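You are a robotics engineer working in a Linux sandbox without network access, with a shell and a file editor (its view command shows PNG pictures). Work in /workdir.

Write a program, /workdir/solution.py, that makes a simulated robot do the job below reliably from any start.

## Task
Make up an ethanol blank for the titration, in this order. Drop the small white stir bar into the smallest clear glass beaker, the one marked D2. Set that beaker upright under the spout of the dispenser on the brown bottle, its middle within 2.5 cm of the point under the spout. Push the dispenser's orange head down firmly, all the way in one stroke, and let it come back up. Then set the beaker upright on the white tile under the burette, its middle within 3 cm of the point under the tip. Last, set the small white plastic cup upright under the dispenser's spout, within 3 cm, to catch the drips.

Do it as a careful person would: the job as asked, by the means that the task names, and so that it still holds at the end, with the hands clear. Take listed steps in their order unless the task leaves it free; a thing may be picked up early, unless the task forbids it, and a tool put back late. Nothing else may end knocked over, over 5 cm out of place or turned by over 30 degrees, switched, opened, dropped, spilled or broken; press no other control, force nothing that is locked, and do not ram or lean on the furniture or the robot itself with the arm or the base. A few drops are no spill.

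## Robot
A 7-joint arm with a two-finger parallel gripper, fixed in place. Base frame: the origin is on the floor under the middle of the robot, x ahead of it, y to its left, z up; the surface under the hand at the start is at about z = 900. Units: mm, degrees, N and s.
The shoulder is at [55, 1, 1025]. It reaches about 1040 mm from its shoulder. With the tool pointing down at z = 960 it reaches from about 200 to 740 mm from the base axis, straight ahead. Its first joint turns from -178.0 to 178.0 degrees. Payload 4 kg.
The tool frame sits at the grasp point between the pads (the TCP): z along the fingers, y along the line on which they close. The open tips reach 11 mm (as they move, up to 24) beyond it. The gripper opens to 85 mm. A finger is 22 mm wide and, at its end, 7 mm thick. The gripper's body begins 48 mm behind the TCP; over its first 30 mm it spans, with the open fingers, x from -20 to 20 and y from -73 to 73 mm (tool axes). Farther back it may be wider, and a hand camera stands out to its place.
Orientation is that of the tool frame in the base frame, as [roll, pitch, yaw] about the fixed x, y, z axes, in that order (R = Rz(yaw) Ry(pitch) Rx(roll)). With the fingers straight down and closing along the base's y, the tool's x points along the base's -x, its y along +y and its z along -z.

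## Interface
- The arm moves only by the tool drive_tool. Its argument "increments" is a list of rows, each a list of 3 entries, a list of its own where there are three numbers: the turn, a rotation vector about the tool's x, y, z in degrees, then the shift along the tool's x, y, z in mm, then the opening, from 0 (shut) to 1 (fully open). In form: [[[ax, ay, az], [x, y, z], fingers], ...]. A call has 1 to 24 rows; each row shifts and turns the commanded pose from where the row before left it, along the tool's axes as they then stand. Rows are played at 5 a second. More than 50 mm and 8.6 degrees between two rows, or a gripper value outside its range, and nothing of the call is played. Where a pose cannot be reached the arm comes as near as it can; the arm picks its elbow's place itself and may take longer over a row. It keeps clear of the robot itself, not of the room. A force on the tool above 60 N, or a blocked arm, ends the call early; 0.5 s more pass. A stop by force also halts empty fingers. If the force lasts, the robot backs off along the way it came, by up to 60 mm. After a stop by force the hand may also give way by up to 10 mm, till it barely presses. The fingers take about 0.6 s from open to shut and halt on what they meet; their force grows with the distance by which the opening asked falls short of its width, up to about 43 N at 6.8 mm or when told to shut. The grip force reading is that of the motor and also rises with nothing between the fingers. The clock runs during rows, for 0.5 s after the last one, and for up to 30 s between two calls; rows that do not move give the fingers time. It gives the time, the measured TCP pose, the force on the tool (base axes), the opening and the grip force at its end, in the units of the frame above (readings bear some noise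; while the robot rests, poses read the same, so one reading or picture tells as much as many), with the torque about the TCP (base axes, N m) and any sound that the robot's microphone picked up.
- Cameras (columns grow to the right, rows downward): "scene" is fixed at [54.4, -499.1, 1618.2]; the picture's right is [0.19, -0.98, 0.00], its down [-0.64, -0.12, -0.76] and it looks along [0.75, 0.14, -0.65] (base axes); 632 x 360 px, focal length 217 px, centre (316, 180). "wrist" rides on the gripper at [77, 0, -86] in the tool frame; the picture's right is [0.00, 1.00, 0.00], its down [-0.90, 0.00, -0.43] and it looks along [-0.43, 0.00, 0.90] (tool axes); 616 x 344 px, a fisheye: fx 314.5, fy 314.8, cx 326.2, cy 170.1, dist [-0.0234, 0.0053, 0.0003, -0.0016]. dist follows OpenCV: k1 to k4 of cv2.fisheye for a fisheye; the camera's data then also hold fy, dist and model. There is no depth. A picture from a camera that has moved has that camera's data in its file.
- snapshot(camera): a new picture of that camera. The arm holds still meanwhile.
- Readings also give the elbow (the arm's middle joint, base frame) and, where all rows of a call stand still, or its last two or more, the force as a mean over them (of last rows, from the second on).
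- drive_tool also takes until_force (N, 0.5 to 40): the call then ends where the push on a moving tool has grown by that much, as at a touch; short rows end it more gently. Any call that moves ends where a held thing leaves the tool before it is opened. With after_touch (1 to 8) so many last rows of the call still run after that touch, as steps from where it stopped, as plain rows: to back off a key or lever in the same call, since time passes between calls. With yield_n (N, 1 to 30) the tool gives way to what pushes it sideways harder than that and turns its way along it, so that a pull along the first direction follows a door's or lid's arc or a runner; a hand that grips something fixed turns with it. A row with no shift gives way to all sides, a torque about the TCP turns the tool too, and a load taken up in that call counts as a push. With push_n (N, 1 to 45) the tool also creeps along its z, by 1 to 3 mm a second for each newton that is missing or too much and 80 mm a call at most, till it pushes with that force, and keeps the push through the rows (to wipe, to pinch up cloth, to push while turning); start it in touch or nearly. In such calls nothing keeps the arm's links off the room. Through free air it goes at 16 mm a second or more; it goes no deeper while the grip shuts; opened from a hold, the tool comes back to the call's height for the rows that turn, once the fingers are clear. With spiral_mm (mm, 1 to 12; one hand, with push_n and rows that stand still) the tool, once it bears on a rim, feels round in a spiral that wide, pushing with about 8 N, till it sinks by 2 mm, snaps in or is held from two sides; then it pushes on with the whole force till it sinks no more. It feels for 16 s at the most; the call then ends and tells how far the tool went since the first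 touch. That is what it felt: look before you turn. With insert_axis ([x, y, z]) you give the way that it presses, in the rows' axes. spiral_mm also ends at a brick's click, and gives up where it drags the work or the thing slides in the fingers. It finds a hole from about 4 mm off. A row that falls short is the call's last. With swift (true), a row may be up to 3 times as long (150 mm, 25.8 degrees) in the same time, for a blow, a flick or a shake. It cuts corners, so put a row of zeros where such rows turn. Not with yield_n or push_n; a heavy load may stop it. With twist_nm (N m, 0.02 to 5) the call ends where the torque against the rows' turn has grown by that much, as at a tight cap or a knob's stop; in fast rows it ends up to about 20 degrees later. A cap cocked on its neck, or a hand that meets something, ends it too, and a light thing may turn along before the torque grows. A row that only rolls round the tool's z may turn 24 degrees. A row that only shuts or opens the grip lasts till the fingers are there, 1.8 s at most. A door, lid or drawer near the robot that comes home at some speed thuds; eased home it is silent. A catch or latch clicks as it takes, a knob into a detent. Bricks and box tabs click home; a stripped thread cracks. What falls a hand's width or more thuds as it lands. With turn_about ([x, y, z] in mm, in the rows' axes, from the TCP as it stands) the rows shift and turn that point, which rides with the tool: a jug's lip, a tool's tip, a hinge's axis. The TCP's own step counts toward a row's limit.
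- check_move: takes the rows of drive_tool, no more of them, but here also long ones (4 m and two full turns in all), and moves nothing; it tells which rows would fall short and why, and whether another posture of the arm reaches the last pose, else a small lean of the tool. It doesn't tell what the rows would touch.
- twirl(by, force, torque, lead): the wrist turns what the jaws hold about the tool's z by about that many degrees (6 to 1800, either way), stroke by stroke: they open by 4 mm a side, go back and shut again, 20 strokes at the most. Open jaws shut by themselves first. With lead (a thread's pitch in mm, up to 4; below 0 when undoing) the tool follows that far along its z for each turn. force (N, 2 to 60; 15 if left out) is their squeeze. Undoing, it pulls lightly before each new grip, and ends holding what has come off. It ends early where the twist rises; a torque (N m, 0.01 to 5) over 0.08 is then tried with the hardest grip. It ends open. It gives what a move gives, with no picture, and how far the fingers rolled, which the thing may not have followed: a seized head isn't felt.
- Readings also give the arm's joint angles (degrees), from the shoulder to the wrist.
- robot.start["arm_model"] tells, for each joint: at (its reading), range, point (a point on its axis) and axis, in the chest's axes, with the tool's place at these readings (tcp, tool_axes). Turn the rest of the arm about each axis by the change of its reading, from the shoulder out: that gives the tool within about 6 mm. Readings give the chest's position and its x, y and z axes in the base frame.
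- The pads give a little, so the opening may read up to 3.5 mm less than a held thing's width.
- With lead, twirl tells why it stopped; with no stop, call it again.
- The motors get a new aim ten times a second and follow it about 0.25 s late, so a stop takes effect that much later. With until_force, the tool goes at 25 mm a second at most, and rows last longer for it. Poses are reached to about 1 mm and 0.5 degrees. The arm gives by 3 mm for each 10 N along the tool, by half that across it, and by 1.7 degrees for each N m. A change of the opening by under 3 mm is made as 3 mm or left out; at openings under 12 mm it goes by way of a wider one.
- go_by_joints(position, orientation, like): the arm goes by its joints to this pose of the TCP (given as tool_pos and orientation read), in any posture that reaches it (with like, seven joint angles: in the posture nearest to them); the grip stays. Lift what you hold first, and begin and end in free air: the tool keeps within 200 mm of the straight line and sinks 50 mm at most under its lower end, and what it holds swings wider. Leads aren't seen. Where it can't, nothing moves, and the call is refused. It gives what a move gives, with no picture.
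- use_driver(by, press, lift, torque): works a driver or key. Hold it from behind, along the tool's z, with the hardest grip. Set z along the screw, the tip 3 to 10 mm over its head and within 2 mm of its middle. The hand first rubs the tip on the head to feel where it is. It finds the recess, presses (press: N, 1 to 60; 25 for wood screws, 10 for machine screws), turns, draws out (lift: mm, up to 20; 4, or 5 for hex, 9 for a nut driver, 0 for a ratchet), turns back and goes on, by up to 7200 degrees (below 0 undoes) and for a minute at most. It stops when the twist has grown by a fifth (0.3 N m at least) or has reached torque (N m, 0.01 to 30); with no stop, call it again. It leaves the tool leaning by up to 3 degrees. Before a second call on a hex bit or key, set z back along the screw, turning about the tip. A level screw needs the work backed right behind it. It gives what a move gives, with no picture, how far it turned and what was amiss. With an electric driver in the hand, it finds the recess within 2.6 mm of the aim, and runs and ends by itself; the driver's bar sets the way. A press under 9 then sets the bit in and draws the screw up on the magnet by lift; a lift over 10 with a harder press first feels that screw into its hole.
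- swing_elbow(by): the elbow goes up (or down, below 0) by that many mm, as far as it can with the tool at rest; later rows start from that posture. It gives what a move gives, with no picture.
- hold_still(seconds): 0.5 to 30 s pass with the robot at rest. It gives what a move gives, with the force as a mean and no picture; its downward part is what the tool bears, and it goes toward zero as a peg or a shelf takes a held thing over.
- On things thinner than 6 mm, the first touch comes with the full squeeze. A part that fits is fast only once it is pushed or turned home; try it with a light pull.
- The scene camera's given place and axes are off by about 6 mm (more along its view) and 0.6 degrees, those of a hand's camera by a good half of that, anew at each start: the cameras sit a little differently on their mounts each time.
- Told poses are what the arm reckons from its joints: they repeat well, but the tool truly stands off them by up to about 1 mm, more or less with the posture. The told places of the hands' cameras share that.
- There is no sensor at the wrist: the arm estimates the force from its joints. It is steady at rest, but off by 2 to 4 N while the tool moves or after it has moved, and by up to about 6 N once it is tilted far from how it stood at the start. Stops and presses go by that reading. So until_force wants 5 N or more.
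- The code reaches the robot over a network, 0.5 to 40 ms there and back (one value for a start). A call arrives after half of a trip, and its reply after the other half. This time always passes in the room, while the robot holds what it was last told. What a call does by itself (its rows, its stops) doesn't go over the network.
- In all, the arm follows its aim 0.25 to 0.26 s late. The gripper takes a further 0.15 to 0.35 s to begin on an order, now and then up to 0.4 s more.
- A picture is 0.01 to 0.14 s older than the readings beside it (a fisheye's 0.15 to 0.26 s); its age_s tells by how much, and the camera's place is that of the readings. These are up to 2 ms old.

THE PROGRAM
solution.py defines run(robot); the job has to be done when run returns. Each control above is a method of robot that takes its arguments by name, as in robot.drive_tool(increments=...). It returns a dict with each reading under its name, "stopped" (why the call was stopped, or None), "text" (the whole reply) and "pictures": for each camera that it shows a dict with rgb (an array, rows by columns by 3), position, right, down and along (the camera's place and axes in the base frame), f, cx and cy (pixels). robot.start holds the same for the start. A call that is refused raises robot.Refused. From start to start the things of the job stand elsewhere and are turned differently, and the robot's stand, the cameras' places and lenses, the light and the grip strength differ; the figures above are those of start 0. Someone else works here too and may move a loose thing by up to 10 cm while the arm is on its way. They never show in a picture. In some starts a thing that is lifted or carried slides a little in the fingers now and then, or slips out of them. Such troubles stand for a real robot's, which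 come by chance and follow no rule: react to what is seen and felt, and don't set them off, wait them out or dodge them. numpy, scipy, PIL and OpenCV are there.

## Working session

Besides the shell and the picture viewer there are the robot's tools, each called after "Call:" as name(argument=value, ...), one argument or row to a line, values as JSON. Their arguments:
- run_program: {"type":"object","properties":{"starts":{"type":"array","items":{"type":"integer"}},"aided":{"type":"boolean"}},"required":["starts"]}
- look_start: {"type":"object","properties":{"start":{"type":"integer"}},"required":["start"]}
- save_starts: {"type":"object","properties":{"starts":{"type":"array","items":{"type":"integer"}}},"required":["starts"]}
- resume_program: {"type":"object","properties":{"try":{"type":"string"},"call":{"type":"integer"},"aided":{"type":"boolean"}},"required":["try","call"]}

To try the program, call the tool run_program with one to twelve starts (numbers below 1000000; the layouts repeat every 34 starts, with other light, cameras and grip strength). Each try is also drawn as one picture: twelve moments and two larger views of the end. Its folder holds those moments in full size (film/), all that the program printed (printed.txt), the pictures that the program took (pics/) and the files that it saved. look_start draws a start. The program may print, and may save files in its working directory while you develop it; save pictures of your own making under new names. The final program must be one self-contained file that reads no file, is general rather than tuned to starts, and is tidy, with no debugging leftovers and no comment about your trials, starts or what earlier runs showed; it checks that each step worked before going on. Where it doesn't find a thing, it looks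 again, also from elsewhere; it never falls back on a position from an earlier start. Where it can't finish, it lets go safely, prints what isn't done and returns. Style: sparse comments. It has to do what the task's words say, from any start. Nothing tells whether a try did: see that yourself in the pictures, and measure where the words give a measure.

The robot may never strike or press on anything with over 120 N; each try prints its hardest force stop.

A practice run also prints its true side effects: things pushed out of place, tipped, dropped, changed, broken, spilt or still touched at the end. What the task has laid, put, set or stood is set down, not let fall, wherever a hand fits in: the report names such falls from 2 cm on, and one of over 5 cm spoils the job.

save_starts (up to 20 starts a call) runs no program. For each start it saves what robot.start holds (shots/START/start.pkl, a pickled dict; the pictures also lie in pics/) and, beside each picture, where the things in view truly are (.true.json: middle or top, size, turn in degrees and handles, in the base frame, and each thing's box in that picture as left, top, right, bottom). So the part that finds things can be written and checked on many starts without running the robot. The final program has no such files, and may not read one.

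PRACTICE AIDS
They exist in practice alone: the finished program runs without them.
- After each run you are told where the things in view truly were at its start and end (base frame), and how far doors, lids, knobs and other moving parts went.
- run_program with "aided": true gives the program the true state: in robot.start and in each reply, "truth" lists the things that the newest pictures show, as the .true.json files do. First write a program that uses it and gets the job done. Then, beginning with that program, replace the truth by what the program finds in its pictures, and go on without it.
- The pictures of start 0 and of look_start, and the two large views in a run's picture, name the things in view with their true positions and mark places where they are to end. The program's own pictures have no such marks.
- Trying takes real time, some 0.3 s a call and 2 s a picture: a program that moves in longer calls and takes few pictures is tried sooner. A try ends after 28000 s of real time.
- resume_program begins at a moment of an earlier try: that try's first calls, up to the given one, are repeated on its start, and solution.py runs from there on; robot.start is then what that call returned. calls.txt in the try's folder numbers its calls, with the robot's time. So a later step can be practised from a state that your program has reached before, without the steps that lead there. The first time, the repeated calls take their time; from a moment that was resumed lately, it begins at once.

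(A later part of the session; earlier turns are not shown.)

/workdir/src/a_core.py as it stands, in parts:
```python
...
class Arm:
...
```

Call:
run_program(
  starts=[307,308,309,310,311,312,314,315,303,305],
  aided=true,
)

```text
start 307: the program ran to its end; ended at 482 s after 368 calls; force stops 0; side effects: none; picture: runs/031_start307/film.png
truly, at the start (base frame, mm): stir bar middle [295.0, 327.0, 905.0], turned -24.0 degrees; beaker middle [297.0, 429.0, 936.0], turned 79.0 degrees; dispenser filling spot top [495.0, 220.0, 900.0], turned -90.0 degrees; dispenser piston middle [630.0, 220.0, 1207.0], slid to -0.0 (shut 0.0, open 25.0); burette tile top [520.0, -70.0, 912.0], turned -90.0 degrees; sample cup middle [323.0, 109.0, 923.0], turned 55.0 degrees; conical flask middle [260.0, 0.0, 970.0], turned -90.0 degrees; bottle-top dispenser middle [594.0, 220.0, 1030.0], turned -90.0 degrees; spray bottle middle [710.0, -260.0, 1035.0], turned -180.0 degrees
truly, at the end (base frame, mm): stir bar middle [527.0, -68.0, 921.0], turned 80.0 degrees; beaker middle [521.0, -70.0, 948.0], turned 19.0 degrees; dispenser filling spot top [495.0, 220.0, 900.0], turned -90.0 degrees; dispenser piston middle [630.0, 220.0, 1207.0], slid to -0.0 (shut 0.0, open 25.0); burette tile top [520.0, -70.0, 912.0], turned -90.0 degrees; sample cup middle [496.0, 219.0, 923.0], turned 76.0 degrees; burette stopcock middle [493.0, -70.0, 1137.0], turned to -0.0 degrees (shut 0.0, open 90.0); conical flask middle [260.0, 0.0, 970.0], turned -90.0 degrees; bottle-top dispenser middle [594.0, 220.0, 1030.0], turned -90.0 degrees
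truly, parts that move: dispenser piston slides from 0 (shut) to 25 (open) mm: -0 at the start, -0 to 25 on the way, -0 at the end; burette stopcock turns from 0 (shut) to 90 (open) degrees: -0 at the start, -0 to -0 on the way, -0 at the end; ultrasonic bath time dial turns from 0 (shut) to 90 (open) degrees: 0 at the start, 0 to 0 on the way, 0 at the end; spray bottle trigger turns from 0 (shut) to 20 (open) degrees: -0 at the start, -0 to -0 on the way, -0 at the end; ultrasonic bath start button slides from 0 (shut) to 3 (open) mm: -0 at the start, -0 to -0 on the way, -0 at the end; titration second drawer slides from 0 (shut) to 380 (open) mm: 0 at the start, 0 to 0 on the way, 0 at the end
Done. | pics 97 calls 368 wall 450

start 308: the program ran to its end; ended at 396 s after 323 calls; force stops 0; side effects: none; picture: runs/031_start308/film.png
truly, at the start (base frame, mm): stir bar middle [364.0, 206.0, 905.0], turned -63.0 degrees; beaker middle [367.0, 64.0, 936.0], turned 97.0 degrees; dispenser filling spot top [595.0, 170.0, 900.0], turned -90.0 degrees; dispenser piston middle [730.0, 170.0, 1207.0], slid to -0.0 (shut 0.0, open 25.0); burette tile top [620.0, -120.0, 912.0], turned -90.0 degrees; sample cup middle [257.0, 278.0, 923.0], turned -93.0 degrees; burette stopcock middle [593.0, -120.0, 1137.0], turned to -0.0 degrees (shut 0.0, open 90.0); conical flask middle [360.0, -50.0, 970.0], turned -90.0 degrees; bottle-top dispenser middle [694.0, 170.0, 1030.0], turned -90.0 degrees; bottle cap middle [630.0, 370.0, 1021.0], turned -90.0 degrees; measuring cylinder middle [500.0, 390.0, 1000.0], turned -90.0 degrees; media bottle middle [630.0, 370.0, 965.0], turned -90.0 degrees; bottle cap middle [780.0, 370.0, 1021.0],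 turned -90.0 degrees; bottle cap middle [610.0, 510.0, 1059.0], turned -90.0 degrees; media bottle middle [780.0, 370.0, 965.0], turned -90.0 degrees
truly, at the end (base frame, mm): stir bar middle [621.0, -119.0, 933.0], turned -129.0 degrees; beaker middle [622.0, -118.0, 948.0], turned 79.0 degrees; dispenser filling spot top [595.0, 170.0, 900.0], turned -90.0 degrees; dispenser piston middle [730.0, 170.0, 1207.0], slid to -0.0 (shut 0.0, open 25.0); burette tile top [620.0, -120.0, 912.0], turned -90.0 degrees; sample cup middle [597.0, 171.0, 923.0], turned -153.0 degrees; conical flask middle [360.0, -50.0, 970.0], turned -90.0 degrees; burette stopcock middle [593.0, -120.0, 1137.0], turned to -0.0 degrees (shut 0.0, open 90.0)
truly, parts that move: dispenser piston slides from 0 (shut) to 25 (open) mm: -0 at the start, -0 to 25 on the way, -0 at the end; burette stopcock turns from 0 (shut) to 90 (open) degrees: -0 at the start, -0 to -0 on the way, -0 at the end; titration top drawer slides from 0 (shut) to 380 (open) mm: 0 at the start, 0 to 0 on the way, 0 at the end; fume hood light switch turns from 0 (shut) to 90 (open) degrees: -0 at the start, -0 to -0 on the way, -0 at the end; ultrasonic bath time dial turns from 0 (shut) to 90 (open) degrees: 0 at the start, 0 to 0 on the way, 0 at the end; ultrasonic bath start button slides from 0 (shut) to 3 (open) mm: -0 at the start, -0 to -0 on the way, -0 at the end; titration second drawer slides from 0 (shut) to 380 (open) mm: 0 at the start, 0 to 0 on the way, 0 at the end; spray bottle trigger turns from 0 (shut) to 20 (open) degrees: -0 at the start, -0 to -0 on the way, -0 at the end
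Done. | pics 88 calls 323 wall 385

start 309: the program ran to its end; ended at 249 s after 216 calls; force stops 0; side effects: bench stir bar is still touched; picture: runs/031_start309/film.png
truly, at the start (base frame, mm): stir bar middle [638.0, 178.0, 905.0], turned 22.0 degrees; beaker middle [395.0, -11.0, 936.0], turned -160.0 degrees; dispenser filling spot top [576.0, -194.0, 900.0], turned -135.0 degrees; dispenser piston middle [672.0, -290.0, 1207.0], slid to -0.0 (shut 0.0, open 25.0); burette tile top [389.0, -417.0, 912.0], turned -135.0 degrees; sample cup middle [328.0, -129.0, 923.0], turned 172.0 degrees; measuring cylinder middle [665.0, 28.0, 1000.0], turned -135.0 degrees; bottle cap middle [742.0, -78.0, 1021.0], turned -135.0 degrees; bottle cap middle [827.0, 35.0, 1059.0], turned -135.0 degrees; media bottle middle [742.0, -78.0, 965.0], turned -135.0 degrees; media bottle middle [827.0, 35.0, 984.0], turned -135.0 degrees; conical flask middle [255.0, -184.0, 970.0], turned -135.0 degrees
truly, at the end (base frame, mm): stir bar middle [361.0, 60.0, 1231.0], turned 0.0 degrees; beaker middle [343.0, 11.0, 936.0], turned -161.0 degrees; dispenser filling spot top [576.0, -194.0, 900.0], turned -135.0 degrees; dispenser piston middle [672.0, -290.0, 1207.0], slid to -0.0 (shut 0.0, open 25.0); burette tile top [389.0, -417.0, 912.0], turned -135.0 degrees; sample cup middle [328.0, -129.0, 923.0], turned 172.0 degrees; conical flask middle [255.0, -184.0, 970.0], turned -135.0 degrees; measuring cylinder middle [665.0, 28.0, 1000.0], turned -135.0 degrees
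truly, parts that move: dispenser piston slides from 0 (shut) to 25 (open) mm: -0 at the start, -0 to -0 on the way, -0 at the end; burette stopcock turns from 0 (shut) to 90 (open) degrees: -0 at the start, -0 to -0 on the way, -0 at the end; fume hood light switch turns from 0 (shut) to 90 (open) degrees: -0 at the start, -0 to -0 on the way, -0 at the end; fume hood fan switch turns from 0 (shut) to 90 (open) degrees: -0 at the start, -0 to -0 on the way, -0 at the end; titration top drawer slides from 0 (shut) to 380 (open) mm: 0 at the start, 0 to 0 on the way, 0 at the end; ultrasonic bath time dial turns from 0 (shut) to 90 (open) degrees: 0 at the start, 0 to 0 on the way, 0 at the end; ultrasonic bath start button slides from 0 (shut) to 3 (open) mm: -0 at the start, -0 to -0 on the way, -0 at the end; titration second drawer slides from 0 (shut) to 380 (open) mm: 0 at the start, 0 to 0 on the way, 0 at the end
<run_path>.Failed: the arm does not get into its working posture | pics 53 calls 208 wall 337

start 310: the program ran to its end; ended at 410 s after 333 calls; force stops 0; side effects: none; picture: runs/031_start310/film.png
truly, at the start (base frame, mm): stir bar middle [482.0, -92.0, 905.0], turned -36.0 degrees; beaker middle [443.0, -147.0, 936.0], turned -162.0 degrees; dispenser filling spot top [541.0, -301.0, 900.0], turned -135.0 degrees; dispenser piston middle [636.0, -396.0, 1207.0], slid to -0.0 (shut 0.0, open 25.0); burette tile top [354.0, -523.0, 912.0], turned -135.0 degrees; sample cup middle [253.0, -137.0, 923.0], turned -67.0 degrees; measuring cylinder middle [629.0, -78.0, 1000.0], turned -135.0 degrees; conical flask middle [219.0, -290.0, 970.0], turned -135.0 degrees; bottle cap middle [707.0, -184.0, 1021.0],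 turned -135.0 degrees; media bottle middle [707.0, -184.0, 965.0], turned -135.0 degrees; bottle cap middle [792.0, -71.0, 1059.0], turned -135.0 degrees
truly, at the end (base frame, mm): stir bar middle [360.0, -531.0, 921.0], turned -129.0 degrees; beaker middle [352.0, -524.0, 948.0], turned 158.0 degrees; dispenser filling spot top [541.0, -301.0, 900.0], turned -135.0 degrees; dispenser piston middle [636.0, -396.0, 1207.0], slid to -0.0 (shut 0.0, open 25.0); burette tile top [354.0, -523.0, 912.0], turned -135.0 degrees; sample cup middle [542.0, -302.0, 923.0], turned -46.0 degrees; measuring cylinder middle [629.0, -78.0, 1000.0], turned -135.0 degrees; conical flask middle [219.0, -290.0, 970.0], turned -135.0 degrees; bottle cap middle [707.0, -184.0, 1021.0], turned -135.0 degrees
truly, parts that move: dispenser piston slides from 0 (shut) to 25 (open) mm: -0 at the start, -0 to 25 on the way, -0 at the end; burette stopcock turns from 0 (shut) to 90 (open) degrees: -0 at the start, -0 to -0 on the way, -0 at the end; fume hood light switch turns from 0 (shut) to 90 (open) degrees: -0 at the start, -0 to -0 on the way, -0 at the end; fume hood fan switch turns from 0 (shut) to 90 (open) degrees: -0 at the start, -0 to -0 on the way, -0 at the end; titration top drawer slides from 0 (shut) to 380 (open) mm: 0 at the start, 0 to 0 on the way, 0 at the end; ultrasonic bath time dial turns from 0 (shut) to 90 (open) degrees: 0 at the start, 0 to 0 on the way, 0 at the end; ultrasonic bath start button slides from 0 (shut) to 3 (open) mm: -0 at the start, -0 to -0 on the way, -0 at the end; titration second drawer slides from 0 (shut) to 380 (open) mm: 0 at the start, 0 to 0 on the way, 0 at the end
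Done. | pics 89 calls 333 wall 373

start 311: the program ran to its end; ended at 442 s after 351 calls; force stops 0; side effects: none; picture: runs/031_start311/film.png
truly, at the start (base frame, mm): stir bar middle [521.0, 124.0, 905.0], turned -78.0 degrees; beaker middle [569.0, 72.0, 936.0], turned 147.0 degrees; dispenser filling spot top [576.0, -265.0, 900.0], turned -135.0 degrees; dispenser piston middle [672.0, -361.0, 1207.0], slid to -0.0 (shut 0.0, open 25.0); burette tile top [389.0, -488.0, 912.0], turned -135.0 degrees; sample cup middle [369.0, -216.0, 923.0], turned -110.0 degrees; measuring cylinder middle [665.0, -42.0, 1000.0], turned -135.0 degrees; bottle cap middle [742.0, -148.0, 1021.0], turned -135.0 degrees; media bottle middle [742.0, -148.0, 965.0], turned -135.0 degrees; conical flask middle [255.0, -255.0, 970.0], turned -135.0 degrees; bottle-top dispenser middle [646.0, -335.0, 1030.0], turned -135.0 degrees; burette stopcock middle [370.0, -469.0, 1137.0], turned to -0.0 degrees (shut 0.0, open 90.0); bottle cap middle [827.0, -35.0, 1059.0], turned -135.0 degrees; media bottle middle [827.0, -35.0, 984.0], turned -135.0 degrees; bottle cap middle [849.0, -255.0, 1021.0], turned -135.0 degrees; media bottle middle [849.0, -255.0, 965.0], turned -135.0 degrees
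truly, at the end (base frame, mm): stir bar middle [391.0, -483.0, 921.0], turned -172.0 degrees; beaker middle [390.0, -488.0, 948.0], turned 86.0 degrees; dispenser filling spot top [576.0, -265.0, 900.0], turned -135.0 degrees; dispenser piston middle [672.0, -361.0, 1207.0], slid to -0.0 (shut 0.0, open 25.0); burette tile top [389.0, -488.0, 912.0], turned -135.0 degrees; sample cup middle [576.0, -265.0, 923.0], turned -82.0 degrees; conical flask middle [255.0, -255.0, 970.0], turned -135.0 degrees; measuring cylinder middle [665.0, -42.0, 1000.0], turned -135.0 degrees
truly, parts that move: dispenser piston slides from 0 (shut) to 25 (open) mm: -0 at the start, -0 to 25 on the way, -0 at the end; burette stopcock turns from 0 (shut) to 90 (open) degrees: -0 at the start, -0 to -0 on the way, -0 at the end; fume hood light switch turns from 0 (shut) to 90 (open) degrees: -0 at the start, -0 to -0 on the way, -0 at the end; fume hood fan switch turns from 0 (shut) to 90 (open) degrees: -0 at the start, -0 to -0 on the way, -0 at the end; titration top drawer slides from 0 (shut) to 380 (open) mm: 0 at the start, 0 to 0 on the way, 0 at the end; ultrasonic bath time dial turns from 0 (shut) to 90 (open) degrees: 0 at the start, 0 to 0 on the way, 0 at the end; ultrasonic bath start button slides from 0 (shut) to 3 (open) mm: -0 at the start, -0 to -0 on the way, -0 at the end; titration second drawer slides from 0 (shut) to 380 (open) mm: 0 at the start, 0 to 0 on the way, 0 at the end
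Done. | pics 93 calls 351 wall 518

start 312: the program ran to its end; ended at 433 s after 355 calls; force stops 0; side effects: none; picture: runs/031_start312/film.png
truly, at the start (base frame, mm): stir bar middle [303.0, -37.0, 905.0], turned 61.0 degrees; beaker middle [204.0, -139.0, 936.0], turned 125.0 degrees; dispenser filling spot top [506.0, -265.0, 900.0], turned -135.0 degrees; dispenser piston middle [601.0, -361.0, 1207.0], slid to -0.0 (shut 0.0, open 25.0); burette tile top [318.0, -488.0, 912.0], turned -135.0 degrees; sample cup middle [337.0, -187.0, 923.0], turned 85.0 degrees; measuring cylinder middle [594.0, -42.0, 1000.0], turned -135.0 degrees; bottle cap middle [672.0, -148.0, 1021.0], turned -135.0 degrees; conical flask middle [184.0, -255.0, 970.0], turned -135.0 degrees; media bottle middle [672.0, -148.0, 965.0], turned -135.0 degrees; bottle cap middle [757.0, -35.0, 1059.0], turned -135.0 degrees; media bottle middle [757.0, -35.0, 984.0], turned -135.0 degrees; bottle-top dispenser middle [576.0, -335.0, 1030.0], turned -135.0 degrees; burette stopcock middle [299.0, -469.0, 1137.0], turned to -0.0 degrees (shut 0.0, open 90.0)
truly, at the end (base frame, mm): stir bar middle [316.0, -482.0, 921.0], turned 41.0 degrees; beaker middle [321.0, -487.0, 948.0], turned 128.0 degrees; dispenser filling spot top [506.0, -265.0, 900.0], turned -135.0 degrees; dispenser piston middle [601.0, -361.0, 1207.0], slid to -0.0 (shut 0.0, open 25.0); burette tile top [318.0, -488.0, 912.0], turned -135.0 degrees; sample cup middle [509.0, -267.0, 923.0], turned 95.0 degrees; measuring cylinder middle [594.0, -42.0, 1000.0], turned -135.0 degrees; conical flask middle [184.0, -255.0, 970.0], turned -135.0 degrees; bottle cap middle [672.0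, -148.0, 1021.0], turned -135.0 degrees; bottle cap middle [757.0, -35.0, 1059.0], turned -135.0 degrees; media bottle middle [672.0, -148.0, 965.0], turned -135.0 degrees
truly, parts that move: dispenser piston slides from 0 (shut) to 25 (open) mm: -0 at the start, -0 to 25 on the way, -0 at the end; burette stopcock turns from 0 (shut) to 90 (open) degrees: -0 at the start, -0 to -0 on the way, -0 at the end; fume hood light switch turns from 0 (shut) to 90 (open) degrees: -0 at the start, -0 to -0 on the way, -0 at the end; fume hood fan switch turns from 0 (shut) to 90 (open) degrees: -0 at the start, -0 to -0 on the way, -0 at the end; ultrasonic bath time dial turns from 0 (shut) to 90 (open) degrees: 0 at the start, 0 to 0 on the way, 0 at the end; ultrasonic bath start button slides from 0 (shut) to 3 (open) mm: -0 at the start, -0 to -0 on the way, -0 at the end; spray bottle trigger turns from 0 (shut) to 20 (open) degrees: -0 at the start, -0 to -0 on the way, -0 at the end
Done. | pics 94 calls 355 wall 389

start 314: the program ran to its end; ended at 456 s after 371 calls; force stops 0; side effects: none; picture: runs/031_start314/film.png
truly, at the start (base frame, mm): stir bar middle [467.0, 110.0, 905.0], turned -142.0 degrees; beaker middle [413.0, -103.0, 936.0], turned 85.0 degrees; dispenser filling spot top [541.0, -230.0, 900.0], turned -135.0 degrees; dispenser piston middle [636.0, -325.0, 1207.0], slid to -0.0 (shut 0.0, open 25.0); burette tile top [354.0, -453.0, 912.0], turned -135.0 degrees; sample cup middle [259.0, -58.0, 923.0], turned -98.0 degrees; measuring cylinder middle [629.0, -7.0, 1000.0], turned -135.0 degrees; conical flask middle [219.0, -219.0, 970.0], turned -135.0 degrees; bottle cap middle [707.0, -113.0, 1021.0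], turned -135.0 degrees; media bottle middle [707.0, -113.0, 965.0], turned -135.0 degrees; bottle cap middle [792.0, 0.0, 1059.0], turned -135.0 degrees
truly, at the end (base frame, mm): stir bar middle [353.0, -454.0, 921.0], turned -89.0 degrees; beaker middle [358.0, -453.0, 948.0], turned 44.0 degrees; dispenser filling spot top [541.0, -230.0, 900.0], turned -135.0 degrees; dispenser piston middle [636.0, -325.0, 1207.0], slid to -0.0 (shut 0.0, open 25.0); burette tile top [354.0, -453.0, 912.0], turned -135.0 degrees; sample cup middle [547.0, -230.0, 923.0], turned -87.0 degrees; conical flask middle [219.0, -219.0, 970.0], turned -135.0 degrees; measuring cylinder middle [629.0, -7.0, 1000.0], turned -135.0 degrees; bottle cap middle [707.0, -113.0, 1021.0], turned -135.0 degrees; burette stopcock middle [335.0, -434.0, 1137.0], turned to -0.0 degrees (shut 0.0, open 90.0)
truly, parts that move: dispenser piston slides from 0 (shut) to 25 (open) mm: -0 at the start, -0 to 25 on the way, -0 at the end; burette stopcock turns from 0 (shut) to 90 (open) degrees: -0 at the start, -0 to -0 on the way, -0 at the end; fume hood light switch turns from 0 (shut) to 90 (open) degrees: -0 at the start, -0 to -0 on the way, -0 at the end; fume hood fan switch turns from 0 (shut) to 90 (open) degrees: -0 at the start, -0 to -0 on the way, -0 at the end; titration top drawer slides from 0 (shut) to 380 (open) mm: 0 at the start, 0 to 0 on the way, 0 at the end; ultrasonic bath time dial turns from 0 (shut) to 90 (open) degrees: 0 at the start, 0 to 0 on the way, 0 at the end; ultrasonic bath start button slides from 0 (shut) to 3 (open) mm: -0 at the start, -0 to -0 on the way, -0 at the end; titration second drawer slides from 0 (shut) to 380 (open) mm: 0 at the start,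 0 to 0 on the way, 0 at the end
Done. | pics 95 calls 371 wall 567

start 315: the program ran to its end; ended at 419 s after 334 calls; force stops 0; side effects: none; picture: runs/031_start315/film.png
truly, at the start (base frame, mm): stir bar middle [529.0, 11.0, 905.0], turned 172.0 degrees; beaker middle [467.0, -47.0, 936.0], turned 48.0 degrees; dispenser filling spot top [541.0, -230.0, 900.0], turned -135.0 degrees; dispenser piston middle [636.0, -325.0, 1207.0], slid to -0.0 (shut 0.0, open 25.0); burette tile top [354.0, -453.0, 912.0], turned -135.0 degrees; sample cup middle [351.0, 11.0, 923.0], turned 64.0 degrees; measuring cylinder middle [629.0, -7.0, 1000.0], turned -135.0 degrees; bottle cap middle [707.0, -113.0, 1021.0], turned -135.0 degrees; bottle cap middle [792.0, 0.0, 1059.0], turned -135.0 degrees; media bottle middle [707.0, -113.0, 965.0], turned -135.0 degrees; media bottle middle [792.0, 0.0, 984.0], turned -135.0 degrees; conical flask middle [219.0, -219.0, 970.0], turned -135.0 degrees; bottle-top dispenser middle [611.0, -300.0, 1030.0], turned -135.0 degrees; bottle cap middle [813.0, -219.0, 1021.0], turned -135.0 degrees
truly, at the end (base frame, mm): stir bar middle [354.0, -451.0, 921.0], turned 159.0 degrees; beaker middle [353.0, -454.0, 948.0], turned -2.0 degrees; dispenser filling spot top [541.0, -230.0, 900.0], turned -135.0 degrees; dispenser piston middle [636.0, -325.0, 1207.0], slid to -0.0 (shut 0.0, open 25.0); burette tile top [354.0, -453.0, 912.0], turned -135.0 degrees; sample cup middle [538.0, -230.0, 923.0], turned 44.0 degrees; conical flask middle [219.0, -219.0, 970.0], turned -135.0 degrees; measuring cylinder middle [629.0, -7.0, 1000.0], turned -135.0 degrees; bottle cap middle [707.0,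 -113.0, 1021.0], turned -135.0 degrees
truly, parts that move: dispenser piston slides from 0 (shut) to 25 (open) mm: -0 at the start, -0 to 25 on the way, -0 at the end; burette stopcock turns from 0 (shut) to 90 (open) degrees: -0 at the start, -0 to -0 on the way, -0 at the end; fume hood light switch turns from 0 (shut) to 90 (open) degrees: -0 at the start, -0 to -0 on the way, -0 at the end; fume hood fan switch turns from 0 (shut) to 90 (open) degrees: -0 at the start, -0 to -0 on the way, -0 at the end; titration top drawer slides from 0 (shut) to 380 (open) mm: 0 at the start, 0 to 0 on the way, 0 at the end; ultrasonic bath time dial turns from 0 (shut) to 90 (open) degrees: 0 at the start, 0 to 0 on the way, 0 at the end; ultrasonic bath start button slides from 0 (shut) to 3 (open) mm: -0 at the start, -0 to -0 on the way, -0 at the end; titration second drawer slides from 0 (shut) to 380 (open) mm: 0 at the start, 0 to 0 on the way, 0 at the end
Done. | pics 92 calls 334 wall 394

start 303: the program ran to its end; ended at 447 s after 368 calls; force stops 0; side effects: none; picture: runs/031_start303/film.png
truly, at the start (base frame, mm): stir bar middle [274.0, 263.0, 905.0], turned 108.0 degrees; beaker middle [284.0, 185.0, 936.0], turned -68.0 degrees; dispenser filling spot top [595.0, -30.0, 900.0], turned -90.0 degrees; dispenser piston middle [730.0, -30.0, 1207.0], slid to -0.0 (shut 0.0, open 25.0); burette tile top [620.0, -320.0, 912.0], turned -90.0 degrees; sample cup middle [362.0, -348.0, 923.0], turned 21.0 degrees; measuring cylinder middle [500.0, 190.0, 1000.0], turned -90.0 degrees; conical flask middle [360.0, -250.0, 970.0], turned -90.0 degrees; bottle cap middle [630.0, 170.0, 1021.0], turned -90.0 degrees; media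 bottle middle [630.0, 170.0, 965.0], turned -90.0 degrees; burette stopcock middle [593.0, -320.0, 1137.0], turned to -0.0 degrees (shut 0.0, open 90.0); bottle-top dispenser middle [694.0, -30.0, 1030.0], turned -90.0 degrees; bottle cap middle [610.0, 310.0, 1059.0], turned -90.0 degrees; media bottle middle [610.0, 310.0, 984.0], turned -90.0 degrees
truly, at the end (base frame, mm): stir bar middle [626.0, -333.0, 921.0], turned 21.0 degrees; beaker middle [622.0, -324.0, 948.0], turned -140.0 degrees; dispenser filling spot top [595.0, -30.0, 900.0], turned -90.0 degrees; dispenser piston middle [730.0, -30.0, 1207.0], slid to -0.0 (shut 0.0, open 25.0); burette tile top [620.0, -320.0, 912.0], turned -90.0 degrees; sample cup middle [598.0, -31.0, 923.0], turned -9.0 degrees; measuring cylinder middle [500.0, 190.0, 1000.0], turned -90.0 degrees; conical flask middle [360.0, -250.0, 970.0], turned -90.0 degrees; bottle cap middle [630.0, 170.0, 1021.0], turned -90.0 degrees; burette stopcock middle [593.0, -320.0, 1137.0], turned to -0.0 degrees (shut 0.0, open 90.0); media bottle middle [630.0, 170.0, 965.0], turned -90.0 degrees; bottle cap middle [610.0, 310.0, 1059.0], turned -90.0 degrees; bottle-top dispenser middle [694.0, -30.0, 1030.0], turned -90.0 degrees
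truly, parts that move: dispenser piston slides from 0 (shut) to 25 (open) mm: -0 at the start, -0 to 25 on the way, -0 at the end; burette stopcock turns from 0 (shut) to 90 (open) degrees: -0 at the start, -0 to -0 on the way, -0 at the end; titration top drawer slides from 0 (shut) to 380 (open) mm: 0 at the start, 0 to 0 on the way, 0 at the end; ultrasonic bath time dial turns from 0 (shut) to 90 (open) degrees: 0 at the start, 0 to 0 on the way, 0 at the end; titration second drawer slides from 0 (shut) to 380 (open) mm: 0 at the start, 0 to 0 on the way, 0 at the end; spray bottle trigger turns from 0 (shut) to 20 (open) degrees: -0 at the start, -0 to -0 on the way, -0 at the end
Done. | pics 98 calls 368 wall 479

start 305: the program ran to its end; ended at 514 s after 394 calls; force stops 0; side effects: none; picture: runs/031_start305/film.png
truly, at the start (base frame, mm): stir bar middle [213.0, 382.0, 905.0], turned -23.0 degrees; beaker middle [284.0, 196.0, 936.0], turned -122.0 degrees; dispenser filling spot top [495.0, 170.0, 900.0], turned -90.0 degrees; dispenser piston middle [630.0, 170.0, 1207.0], slid to -0.0 (shut 0.0, open 25.0); burette tile top [520.0, -120.0, 912.0], turned -90.0 degrees; sample cup middle [183.0, 101.0, 923.0], turned 164.0 degrees; burette stopcock middle [493.0, -120.0, 1137.0], turned to -0.0 degrees (shut 0.0, open 90.0); conical flask middle [260.0, -50.0, 970.0], turned -90.0 degrees; bottle-top dispenser middle [594.0, 170.0, 1030.0], turned -90.0 degrees; bottle cap middle [530.0, 370.0, 1021.0], turned -90.0 degrees
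truly, at the end (base frame, mm): stir bar middle [516.0, -121.0, 921.0], turned -83.0 degrees; beaker middle [522.0, -119.0, 948.0], turned -152.0 degrees; dispenser filling spot top [495.0, 170.0, 900.0], turned -90.0 degrees; dispenser piston middle [630.0, 170.0, 1207.0], slid to -0.0 (shut 0.0, open 25.0); burette tile top [520.0, -120.0, 912.0], turned -90.0 degrees; sample cup middle [497.0, 172.0, 923.0], turned -128.0 degrees; burette stopcock middle [493.0, -120.0, 1137.0], turned to -0.0 degrees (shut 0.0, open 90.0); conical flask middle [260.0, -50.0, 970.0], turned -90.0 degrees; bottle-top dispenser middle [594.0, 170.0, 1030.0], turned -90.0 degrees
truly, parts that move: dispenser piston slides from 0 (shut) to 25 (open) mm: -0 at the start, -0 to 25 on the way, -0 at the end; burette stopcock turns from 0 (shut) to 90 (open) degrees: -0 at the start, -0 to -0 on the way, -0 at the end; spray bottle trigger turns from 0 (shut) to 20 (open) degrees: -0 at the start, -0 to -0 on the way, -0 at the end; ultrasonic bath time dial turns from 0 (shut) to 90 (open) degrees: 0 at the start, 0 to 0 on the way, 0 at the end; ultrasonic bath start button slides from 0 (shut) to 3 (open) mm: -0 at the start, -0 to -0 on the way, -0 at the end
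Done. | pics 97 calls 394 wall 475
```

```bash
cd /workdir && python dev/sum.py 031 | cut -c1-160; sed -n '/^> pick_bar/,$p' runs/031_start309/log.txt | cut -c1-330 | head -90; tail -30 runs/031_start309/calls.txt
```

```text
031_start303 Done. | pics 97 q1 -68 86 q3 -45 77 sw 5
      #149 set_aside beaker [274.8, 265.3, 900.0, 109.0]
      p51 pick_bar = False
031_start305 Done. | pics 96 q1 -69 176 q3 -101 138 sw 16
      #101 unfold
      #173 unfold
      #297 short:'row 3 (row 3: joint 1 at its end (1 is at the shoulder); short by 
      #299 short:'row 1 (row 1: joint 1 at its end (1 is at the shoulder); short by 
      #300 travel False
      #306 unfold
031_start307 Done. | pics 96 q1 -33 140 q3 -64 150 sw 9
      #127 unfold
      #149 unfold
031_start308 Done. | pics 87 q1 -35 57 q3 -32 51 sw 2
031_start309 <run_path>.Failed: the arm does not get into its working posture | pics 52 q1 -153 57 q3 -164 74 sw 16
      #171 unfold
      #181 unfold
      #199 put_bar_back
031_start310 Done. | pics 88 q1 -82 168 q3 -26 174 sw 6
      #132 unfold
031_start311 Done. | pics 92 q1 -122 60 q3 -125 63 sw 4
      #160 unfold
031_start312 Done. | pics 93 q1 -72 56 q3 -28 113 sw 7
      #144 unfold
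031_start314 Done. | pics 94 q1 -126 140 q3 -135 162 sw 9
      #123 unfold
      #181 unfold
      #276 p72 slid = slid   (42, 0) 
031_start315 Done. | pics 91 q1 -82 56 q3 -70 79 sw 3
> pick_bar [637.2, 180.0, 900.0, 22.0]
< < bar_grasp = (67.45, 30.00, [637.2, 180.0, 925.5, 184.7, 0.0]) [0.0s]
  #176 drive_tool t=205.8 [595.3, 167.1, 1019.4] open 30.4 0.0 F [0.7, -0.4, 1.5] q [-142, -26, -144, 86, -23, 56, 20]  [('mean force', [0.59, -0.21, 1.45])]
  #177 drive_tool t=207.5 [466.9, 84.2, 1109.0] open 30.4 0.1 F [0.2, 2.0, -0.5] q [-134, -10, -135, 87, -9, 76, 12]  
  #178 drive_tool t=209.4 [339.8, 0.2, 1200.7] open 30.4 0.1 F [2.3, 0.2, 2.9] q [-136, 4, -136, 81, 3, 102, 0]  
< < < travel = True [0.0s]
  #179 drive_tool t=210.2 [339.9, 0.3, 1199.6] open 30.4 0.1 F [1.7, -0.6, 2.4] q [-136, 4, -136, 81, 3, 102, 0]  
  #180 swing_elbow t=211.0 [339.8, 0.2, 1199.7] open 30.4 0.1 F [1.8, -0.5, 2.5] q [-136, 4, -136, 81, 3, 102, 0]  [('out of reach, approached as far as the arm can', 'row 1')]
  #181 go_by_joints t=217.7 [339.7, 0.0, 1200.1] open 30.4 0.1 F [0.3, -0.4, -0.8] q [-136, 4, -136, 81, 3, 102, 0]  
  #182 drive_tool t=219.6 [487.9, 89.9, 1099.9] open 30.4 0.0 F [-0.2, -0.3, -0.4] q [-143, -21, -137, 75, -14, 89, 18]  
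  #183 drive_tool t=221.5 [637.0, 180.8, 1000.9] open 30.4 0.1 F [0.9, -0.5, 1.0] q [-151, -47, -144, 48, -25, 91, 20]  
< < travel = True [0.0s]
  pic 52 drop_bar/pick_bar
< < search stir bar = ((0.36, [636.5, 179.3, 900.0, 19.0]), (0.06, [626.9, 177.0, 900.0, 14.0])) [0.0s]
  #186 drive_tool t=224.1 [637.2, 179.8, 940.4] open 30.4 0.1 F [0.5, -0.8, 3.6] q [-150, -48, -144, 57, -26, 81, 22]  
  #187 drive_tool t=225.4 [636.3, 179.0, 925.4] open 30.4 0.1 F [0.4, -1.8, 2.1] q [-150, -49, -144, 59, -27, 79, 22]  
  #188 drive_tool t=226.6 [636.5, 178.7, 925.6] open 9.6 24.6 F [0.2, -1.1, 3.1] q [-150, -49, -144, 60, -27, 78, 23]  [('mean force', [0.3, -1.44, 2.83])]
     ~ stir bar [638.0, 178.0, 905.0] tilt 2 yaw 22.0 rel [  2.  -1. -21.]
  #189 drive_tool t=228.5 [636.7, 179.7, 1025.4] open 9.6 24.3 F [1.9, -0.9, -1.2] q [-153, -46, -145, 45, -25, 94, 19]  
     ~ stir bar [638.0, 179.0, 1005.0] tilt 2 yaw 22.0 rel [  1.  -1. -20.]
< pick_bar = True [0.1s]
> lower_bar
  #190 drive_tool t=230.5 [476.4, 82.7, 1120.8] open 9.6 24.5 F [2.3, -0.9, 1.3] q [-143, -19, -137, 74, -13, 92, 17]  
     ~ stir bar [477.0, 82.0, 1100.0] tilt 2 yaw 13.0 rel [  1.  -1. -21.]
  #191 drive_tool t=232.2 [340.3, 0.2, 1199.6] open 9.6 24.7 F [2.4, 0.4, 1.2] q [-130, 4, -130, 81, 3, 102, 0]  
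     ~ stir bar [341.0, 0.0, 1179.0] tilt 2 yaw 0.0 rel [  1.  -0. -21.]
< < < travel = True [0.0s]
  #192 drive_tool t=232.9 [340.8, 0.2, 1199.5] open 9.6 25.3 F [1.8, 0.6, 1.3] q [-130, 4, -130, 81, 3, 102, 0]  
     ~ stir bar [342.0, 0.0, 1179.0] tilt 2 yaw 0.0 rel [  1.  -0. -20.]
  #193 swing_elbow t=233.8 [340.8, 0.3, 1199.5] open 9.6 25.0 F [1.7, 0.6, 1.3] q [-130, 4, -130, 81, 3, 102, 0]  [('out of reach, approached as far as the arm can', 'row 1')]
  #194 drive_tool t=234.7 [379.7, -0.6, 1230.3] open 9.6 24.4 F [1.8, 0.1, -1.3] q [-141, -5, -131, 68, -4, 108, 9]  
     ~ stir bar [381.0, -1.0, 1210.0] tilt 2 yaw 0.0 rel [  1.  -0. -20.]
  #195 swing_elbow t=235.5 [379.5, -0.5, 1230.1] open 9.6 24.9 F [1.4, 0.3, -1.3] q [-141, -5, -131, 69, -4, 108, 9]  [('out of reach, approached as far as the arm can', 'row 1')]
     ~ stir bar [381.0, -1.0, 1209.0] tilt 2 yaw 0.0 rel [  2.  -0. -21.]
  #196 drive_tool t=236.6 [319.9, -59.4, 1200.2] open 9.6 24.8 F [2.7, 0.7, 0.9] q [-137, 7, -129, 82, 5, 102, 9]  
     ~ stir bar [321.0, -60.0, 1180.0] tilt 2 yaw 0.0 rel [  1.  -1. -20.]
  #197 swing_elbow t=237.4 [320.3, -59.4, 1200.4] open 9.6 24.7 F [2.7, 0.7, 0.9] q [-137, 7, -129, 82, 5, 102, 9]  [('out of reach, approached as far as the arm can', 'row 1')]
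  #198 drive_tool t=239.1 [359.4, 60.3, 1250.1] open 9.6 24.9 F [1.1, 0.1, 0.3] q [-129, -4, -131, 66, -3, 112, -3]  
     ~ stir bar [360.0, 60.0, 1230.0] tilt 2 yaw 0.0 rel [  1.  -0. -20.]
  #199 swing_elbow t=239.9 [359.3, 59.6, 1250.3] open 9.6 24.9 F [1.1, 0.2, 0.4] q [-129, -4, -131, 66, -3, 112, -3]  [('out of reach, approached as far as the arm can', 'row 1')]
     ~ stir bar [360.0, 59.0, 1230.0] tilt 2 yaw 0.0 rel [  1.  -1. -20.]
let_go
> put_bar_back
< < bar_grasp = (67.45, 30.00, [637.2, 180.0, 925.5, 184.7, 0.0]) [0.0s]
  #200 drive_tool t=241.1 [340.7, 0.4, 1199.5] open 9.6 24.5 F [1.8, -0.2, -0.8] q [-126, 4, -128, 81, 3, 102, -1]  
     ~ stir bar [341.0, 0.0, 1180.0] tilt 0 yaw 0.0 rel [  0.  -0. -20.]
< < < travel = True [0.0s]
  #201 drive_tool t=241.8 [340.5, -0.5, 1200.3] open 9.6 24.7 F [1.7, -1.3, -1.0] q [-126, 4, -128, 81, 3, 102, -1]  
     ~ stir bar [341.0, -1.0, 1181.0] tilt 0 yaw 0.0 rel [  0.  -0. -19.]
  #202 swing_elbow t=242.6 [340.5, -0.3, 1200.3] open 9.6 24.9 F [1.7, -1.3, -1.0] q [-126, 4, -128, 81, 3, 102, -1]  [('out of reach, approached as far as the arm can', 'row 1')]
  #203 drive_tool t=243.6 [379.3, -0.0, 1230.6] open 9.6 24.7 F [0.8, 0.3, -2.4] q [-136, -6, -124, 69, -5, 108, 10]  
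     ~ stir bar [380.0, -1.0, 1211.0] tilt 0 yaw 0.0 rel [  1.  -1. -20.]
  #204 swing_elbow t=244.4 [379.0, 0.2, 1230.5] open 9.6 24.2 F [1.1, 0.1, -1.9] q [-135, -6, -124, 69, -5, 108, 10]  [('out of reach, approached as far as the arm can', 'row 1')]
     ~ stir bar [380.0, 0.0, 1210.0] tilt 0 yaw 0.0 rel [  1.  -0. -20.]
  #205 drive_tool t=245.5 [319.9, -59.8, 1198.9] open 9.6 24.5 F [2.0, 2.1, -0.4] q [-132, 8, -126, 83, 6, 102, 7]  
     ~ stir bar [321.0, -60.0, 1179.0] tilt 0 yaw 0.0 rel [  1.  -0. -20.]
  #206 swing_elbow t=246.3 [320.2, -60.0, 1199.3] open 9.6 24.7 F [2.1, 1.3, -0.2] q [-132, 8, -126, 82, 6, 102, 8]  [('out of reach, approached as far as the arm can', 'row 1')]
     ~ stir bar [321.0, -60.0, 1180.0] tilt 0 yaw 0.0 rel [  1.   0. -19.]
  #207 drive_tool t=247.8 [360.5, 60.7, 1250.6] open 9.6 24.9 F [-0.2, 1.2, 0.1] q [-125, -4, -126, 66, -4, 112, -3]  
     ~ stir bar [361.0, 60.0, 1231.0] tilt 0 yaw 0.0 rel [  0.  -1. -20.]
  #208 swing_elbow t=248.7 [360.2, 60.3, 1250.6] open 9.6 24.4 F [0.1, 1.6, 0.6] q [-125, -4, -126, 66, -4, 112, -3]  [('out of reach, approached as far as the arm can', 'row 1')]
Traceback (most recent call last):
  File "solution.py", line 1275, in run
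    step()
    ~~~~^^
  File "solution.py", line 1320, in g
    try: r = f(*a, **k)
             ~^^^^^^^^^
  File "solution.py", line 1032, in drop_bar
    inside = self.lower_bar()
  File "solution.py", line 1320, in g
    try: r = f(*a, **k)
             ~^^^^^^^^^
  File "solution.py", line 987, in lower_bar
    if not self.travel(backed(pose, 55), 20) or not BAR.fills(self.arm.width):
           ~~~~~~~~~~~^^^^^^^^^^^^^^^^^^^^^^
  File "solution.py", line 1320, in g
    try: r = f(*a, **k)
             ~^^^^^^^^^
  File "solution.py", line 788, in travel
    self.arm.unfold()
    ~~~~~~~~~~~~~~~^^
  File "solution.py", line 246, in unfold
    raise Failed("the arm does not get into its working posture")
<run_path>.Failed: the arm does not get into its working posture

During handling of the above exception, another exception occurred:

Traceback (most recent call last):
  File "solution.py", line 1337, in run
179 210.2 s drive_tool
180 211.0 s swing_elbow
181 217.7 s go_by_joints
182 219.6 s drive_tool
183 221.5 s drive_tool
184 222.5 s hold_still
185 222.5 s snapshot
186 224.1 s drive_tool
187 225.4 s drive_tool
188 226.6 s drive_tool
189 228.5 s drive_tool
190 230.5 s drive_tool
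191 232.2 s drive_tool
192 232.9 s drive_tool
193 233.8 s swing_elbow
194 234.7 s drive_tool
195 235.5 s swing_elbow
196 236.6 s drive_tool
197 237.4 s swing_elbow
198 239.1 s drive_tool
199 239.9 s swing_elbow
200 241.1 s drive_tool
201 241.8 s drive_tool
202 242.6 s swing_elbow
203 243.6 s drive_tool
204 244.4 s swing_elbow
205 245.5 s drive_tool
206 246.3 s swing_elbow
207 247.8 s drive_tool
208 248.7 s swing_elbow
```

```bash
cd /workdir && for f in runs/02[4-9]*/log.txt runs/03*/log.txt; do grep -B1 "go_by_joints" $f | grep -v "^--" | sed -E 's/.*#([0-9]+) ([a-z_]+) t=([0-9.]+) (\[[^]]*\]).* q (\[[^]]*\]).*/\1 \3 \4 \5/' | paste - - | awk -v f=${f:5:12} '{print f, $0}'; done > dev/o1.txt; awk '$2>4' dev/o1.txt | cut -c1-170; echo; awk '$2<=4' dev/o1.txt | cut -c1-170 | awk 'NR%3==0'; grep -n "unfold\|go_by" -r runs/031_start309/log.txt | head; sed -n '/#165 /,/#176 /p' runs/031_start309/log.txt | grep "#" | cut -c1-150
```

```text
024_start67/ 163 219.1 [339.9, -0.1, 1200.2] [122, 8, 136, 83, -6, 103, 13]	164 225.8 [340.1, -0.4, 1199.8] [5, -4, 4, 82, 0, 102, 0]
025_start79/ 166 218.9 [340.3, 0.8, 1199.8] [132, 7, 144, 83, -4, 102, 11]	167 226.0 [340.0, 0.4, 1199.8] [0, -4, 0, 82, 0, 102, 0]
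026_start86/ 113 145.0 [340.7, -0.1, 1199.8] [127, 7, 139, 83, -5, 103, 12]	114 151.9 [339.4, -0.1, 1199.6] [5, -4, 5, 82, 0, 102, 0]
027_start97/ 119 145.3 [340.6, -0.0, 1199.6] [142, 5, 152, 83, -3, 102, 9]	120 152.6 [340.0, 0.4, 1199.9] [7, -4, 7, 82, 0, 102, 0]
027_start98/ 290 382.1 [339.5, -0.2, 1200.1] [43, -6, 37, 83, 4, 102, -5]	291 384.8 [340.1, 0.3, 1200.2] [1, -4, 2, 82, 0, 102, 0]
029_start415 150 180.5 [339.8, -0.1, 1199.9] [121, 8, 135, 83, -6, 103, 13]	151 187.2 [340.4, 0.6, 1199.6] [3, -4, 2, 82, 0, 102, 0]
030_start301 130 162.8 [339.6, -0.1, 1199.0] [60, -8, 50, 83, 6, 103, -8]	131 166.2 [339.8, -0.2, 1200.1] [4, -4, 4, 82, 0, 102, 0]
030_start301 200 262.1 [340.3, 0.4, 1200.0] [151, 5, 159, 83, -2, 102, 8]	201 269.8 [339.9, 0.2, 1199.8] [3, -4, 3, 82, 0, 102, 0]
030_start302 153 224.0 [339.8, -0.1, 1199.7] [53, -7, 45, 83, 5, 102, -7]	154 227.1 [340.1, 0.5, 1200.4] [7, -4, 6, 82, 0, 102, 0]
030_start302 195 293.4 [340.3, -0.6, 1200.3] [132, 6, 144, 83, -4, 102, 10]	196 300.4 [340.3, -0.9, 1200.7] [3, -4, 3, 82, 0, 102, 0]
030_start303 154 201.4 [340.2, 0.3, 1200.1] [-129, 4, -130, 80, 3, 102, 0]	155 208.5 [339.7, 0.3, 1200.2] [-133, 4, -133, 81, 3, 102, 0]
030_start303 163 218.5 [340.2, -0.1, 1200.4] [-131, 4, -131, 81, 3, 102, 0]	164 225.0 [339.6, 0.5, 1199.6] [-135, 4, -136, 81, 3, 101, 0]
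030_start303 174 239.5 [340.3, -0.5, 1200.0] [-135, 4, -135, 81, 2, 102, 1]	175 246.2 [340.3, 0.4, 1200.2] [-139, 4, -138, 81, 2, 102, 1]
030_start303 184 258.1 [340.6, -0.4, 1199.2] [-117, 5, -120, 81, 4, 102, -2]	185 264.1 [340.4, 0.7, 1199.5] [-3, -4, -3, 82, 0, 102, 0]
030_start304 167 218.5 [340.0, -0.1, 1199.1] [122, 8, 136, 83, -6, 103, 13]	168 225.2 [339.5, -0.1, 1200.9] [4, -4, 4, 82, 0, 102, 0]
030_start305 164 229.3 [339.9, 0.1, 1199.6] [140, 6, 150, 83, -3, 102, 10]	165 236.6 [339.6, -0.1, 1200.8] [6, -4, 6, 82, 0, 102, 0]
030_start305 232 345.8 [339.5, 1.2, 1199.1] [158, 5, 164, 83, -1, 102, 7]	233 353.8 [340.4, 0.2, 1199.9] [6, -4, 5, 82, 0, 102, 0]
030_start305 371 543.8 [339.7, 0.2, 1200.1] [118, 9, 134, 83, -7, 103, 15]	372 550.5 [340.2, -0.4, 1200.6] [0, -4, 0, 82, 0, 102, 0]
030_start415 147 196.9 [339.7, -0.3, 1200.4] [136, 6, 147, 83, -4, 102, 10]	148 204.2 [340.3, -0.3, 1199.6] [7, -4, 7, 82, 0, 102, 0]
031_start305 100 130.5 [340.1, 0.4, 1199.6] [122, 8, 136, 83, -6, 103, 13]	101 137.2 [339.5, -0.4, 1200.5] [0, -4, 1, 82, 0, 102, 0]
031_start305 172 214.2 [340.3, -0.6, 1199.8] [57, -8, 48, 83, 6, 102, -8]	173 217.6 [339.9, -0.1, 1199.7] [2, -4, 2, 82, 0, 102, 0]
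031_start305 305 401.3 [339.9, 0.4, 1199.7] [125, 8, 138, 83, -5, 103, 12]	306 408.1 [340.0, -0.3, 1199.8] [7, -4, 6, 82, 0, 102, 0]
031_start307 126 150.5 [339.6, -0.5, 1200.7] [117, 9, 133, 83, -7, 103, 15]	127 157.1 [339.9, 0.2, 1199.5] [8, -4, 7, 82, 1, 102, 0]
031_start307 148 191.2 [339.6, 0.3, 1200.3] [140, 6, 150, 83, -3, 102, 9]	149 198.5 [340.3, -0.1, 1199.8] [5, -4, 5, 82, 0, 102, 0]
031_start309 170 192.8 [340.6, 0.2, 1199.7] [-138, 4, -137, 81, 2, 102, 1]	171 199.5 [340.1, 0.2, 1200.6] [-136, 4, -137, 81, 3, 102, 0]
031_start309 180 211.0 [339.8, 0.2, 1199.7] [-136, 4, -136, 81, 3, 102, 0]	181 217.7 [339.7, 0.0, 1200.1] [-136, 4, -136, 81, 3, 102, 0]
031_start310 131 159.5 [340.2, 0.1, 1199.8] [168, 4, 174, 82, 0, 102, 6]	132 167.9 [340.3, -0.3, 1200.0] [2, -4, 2, 82, 0, 102, 0]
031_start311 159 188.9 [339.7, -0.8, 1199.8] [-117, 5, -121, 81, 5, 102, -2]	160 194.9 [340.0, -0.7, 1200.3] [-5, -4, -4, 82, 0, 102, 1]
031_start312 143 167.6 [340.5, -0.5, 1199.9] [10, -4, 9, 82, 0, 102, 0]	144 168.8 [339.6, 0.2, 1199.7] [1, -4, 1, 82, 0, 102, 0]
031_start314 122 145.6 [340.4, -0.0, 1199.6] [140, 6, 150, 83, -3, 102, 9]	123 152.8 [339.7, -0.4, 1199.5] [4, -4, 4, 82, 0, 102, 0]
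031_start314 180 217.7 [340.1, 0.5, 1200.0] [-126, 4, -127, 80, 3, 102, 0]	181 224.0 [339.7, 0.1, 1199.6] [-7, -4, -6, 82, 0, 102, 1]

024_start62/ 2 4.4 [340.2, -0.0, 1199.8] [-95, 10, -108, 80, 10, 102, 169]	3 13.5 [339.9, 0.2, 1199.7] [-8, -4, -7, 82, 0, 102, 1]
024_start65/ 2 2.2 [340.0, -0.2, 1199.8] [76, -13, 59, 83, 11, 103, 164]	3 11.1 [340.5, -0.3, 1200.2] [7, -4, 6, 82, 0, 102, 0]
024_start68/ 2 2.8 [339.9, -0.1, 1199.9] [-76, -7, -63, 81, -7, 102, -168]	3 12.0 [340.1, 0.1, 1199.6] [-2, -4, -1, 82, 0, 102, 0]
024_start71/ 2 3.1 [339.6, -0.0, 1200.0] [-93, 11, -108, 80, 11, 103, 167]	3 12.2 [340.2, 0.4, 1200.5] [-4, -4, -3, 82, 0, 102, 1]
025_start74/ 2 2.6 [340.2, 0.2, 1200.0] [78, -14, 60, 83, 12, 104, 163]	3 11.5 [339.9, 0.5, 1199.9] [3, -4, 3, 82, 0, 102, 0]
025_start77/ 2 4.1 [340.0, -0.3, 1200.1] [-94, 10, -108, 80, 10, 103, 168]	3 13.3 [340.1, -0.3, 1200.2] [-6, -4, -5, 82, 0, 102, 1]
025_start80/ 2 3.0 [340.2, -0.0, 1199.7] [-78, -8, -64, 81, -7, 103, -168]	3 12.1 [340.0, 0.1, 1199.7] [-6, -4, -5, 82, 0, 102, 0]
025_start83/ 2 4.3 [340.5, 0.3, 1200.6] [-94, 10, -108, 80, 10, 103, 168]	3 13.5 [340.5, 0.1, 1199.7] [-8, -3, -7, 81, 0, 102, 1]
026_start86/ 2 5.1 [340.4, 0.0, 1200.6] [108, 12, 128, 83, -9, 104, -162]	3 13.9 [339.8, 0.3, 1200.3] [4, -4, 4, 82, 0, 102, 0]
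026_start89/ 2 3.5 [339.6, -0.3, 1199.8] [122, 8, 136, 83, -6, 103, -167]	3 12.6 [339.8, 0.1, 1200.4] [6, -4, 5, 82, 0, 102, 0]
026_start92/ 2 5.0 [340.0, -0.4, 1200.8] [96, 16, 124, 83, -14, 105, -155]	3 13.5 [339.7, -0.1, 1199.7] [4, -4, 4, 82, 0, 102, 0]
026_start95/ 2 3.4 [340.0, 0.2, 1199.6] [58, -8, 49, 83, 6, 102, 172]	3 12.7 [339.8, -0.2, 1199.8] [8, -4, 7, 82, 1, 102, 0]
027_start98/ 2 3.7 [340.3, -0.1, 1200.1] [-70, -6, -60, 80, -5, 102, -171]	3 13.0 [339.9, -0.2, 1200.3] [-5, -4, -4, 82, 0, 102, 0]
029_start245 2 2.6 [339.8, -0.5, 1200.2] [-87, -11, -67, 80, -10, 104, -162]	3 11.4 [340.4, -0.5, 1200.4] [-4, -4, -3, 82, 0, 102, 0]
029_start313 2 2.6 [340.0, 0.1, 1199.6] [-87, -11, -67, 81, -11, 104, -162]	3 11.5 [339.8, -0.1, 1200.2] [-6, -4, -5, 82, 0, 102, 1]
029_start415 2 2.6 [339.7, 0.2, 1200.3] [-87, -11, -67, 80, -10, 104, -162]	3 11.5 [339.4, -0.0, 1199.6] [-8, -4, -7, 82, 0, 102, 1]
030_start303 2 2.2 [339.7, 0.4, 1199.9] [76, -13, 59, 83, 11, 103, 164]	3 11.1 [339.9, 0.4, 1200.0] [6, -4, 6, 82, 0, 102, 0]
030_start306 2 2.8 [339.9, -0.2, 1200.1] [-75, -7, -63, 80, -6, 102, -169]	3 12.0 [340.0, -0.3, 1200.1] [-5, -4, -4, 82, 0, 102, 1]
031_start303 2 2.2 [339.9, -0.1, 1200.1] [77, -13, 59, 83, 11, 103, 164]	3 11.1 [339.9, 0.1, 1199.9] [3, -4, 3, 82, 0, 102, 0]
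031_start308 2 4.2 [340.1, -0.2, 1199.8] [-94, 10, -108, 80, 10, 103, 168]	3 13.4 [339.9, 0.4, 1199.9] [-4, -4, -3, 82, 0, 102, 0]
031_start311 2 6.5 [340.1, 0.1, 1200.2] [149, 5, 158, 82, -2, 102, -172]	3 15.8 [339.8, 0.2, 1200.0] [1, -4, 1, 82, 0, 102, 0]
031_start315 2 4.2 [340.1, 0.0, 1200.4] [-94, 10, -108, 80, 10, 103, 168]	3 13.3 [340.2, 0.2, 1200.2] [-5, -4, -5, 82, 0, 102, 1]
8:  #3 go_by_joints t=12.2 [340.3, 0.1, 1199.9] open 85.1 0.0 F [2.6, -1.7, 0.1] q [-8, -4, -7, 82, 0, 102, 1]  
223:  #171 go_by_joints t=199.5 [340.1, 0.2, 1200.6] open 85.1 0.1 F [1.0, 0.3, -0.5] q [-136, 4, -137, 81, 3, 102, 0]  
238:  #181 go_by_joints t=217.7 [339.7, 0.0, 1200.1] open 30.4 0.1 F [0.3, -0.4, -0.8] q [-136, 4, -136, 81, 3, 102, 0]  
310:    self.arm.unfold()
312:  File "solution.py", line 246, in unfold
341:    self.arm.unfold()
343:  File "solution.py", line 246, in unfold
```

```bash
cd /workdir && cat src/a_core.py > solution.py && cat >> solution.py <<'E'


def run(robot):
    arm = Arm(robot)
    print("start", arm.state["joint angles"], arm.state["elbow"], arm.position)
    def go(pos, like, ori=(180, 0, 0)):
        try:
            r = robot.go_by_joints(position=list(pos), orientation=list(ori), **({"like": like} if like else {}))
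            arm.state = r
            print("go", pos, like, "->", r["time_s"], np.round(r["joint angles"]).tolist(), r["elbow"], r["stopped"], "|", r["text"][:60].replace("\n", " "), "...", r["text"][-250:].replace("\n", " "))
        except robot.Refused as e:
            print("go", pos, like, "refused:", e)
    go([340, 0, 1200], [0, -3, 0, 82, 0, 102, 0])
    go([340, 0, 1200], [-70, -6, -60, 80, -5, 102, 9])
    go([340, 0, 1200], [0, -3, 0, 82, 0, 102, 0])
E
```

```text
(no output)
```

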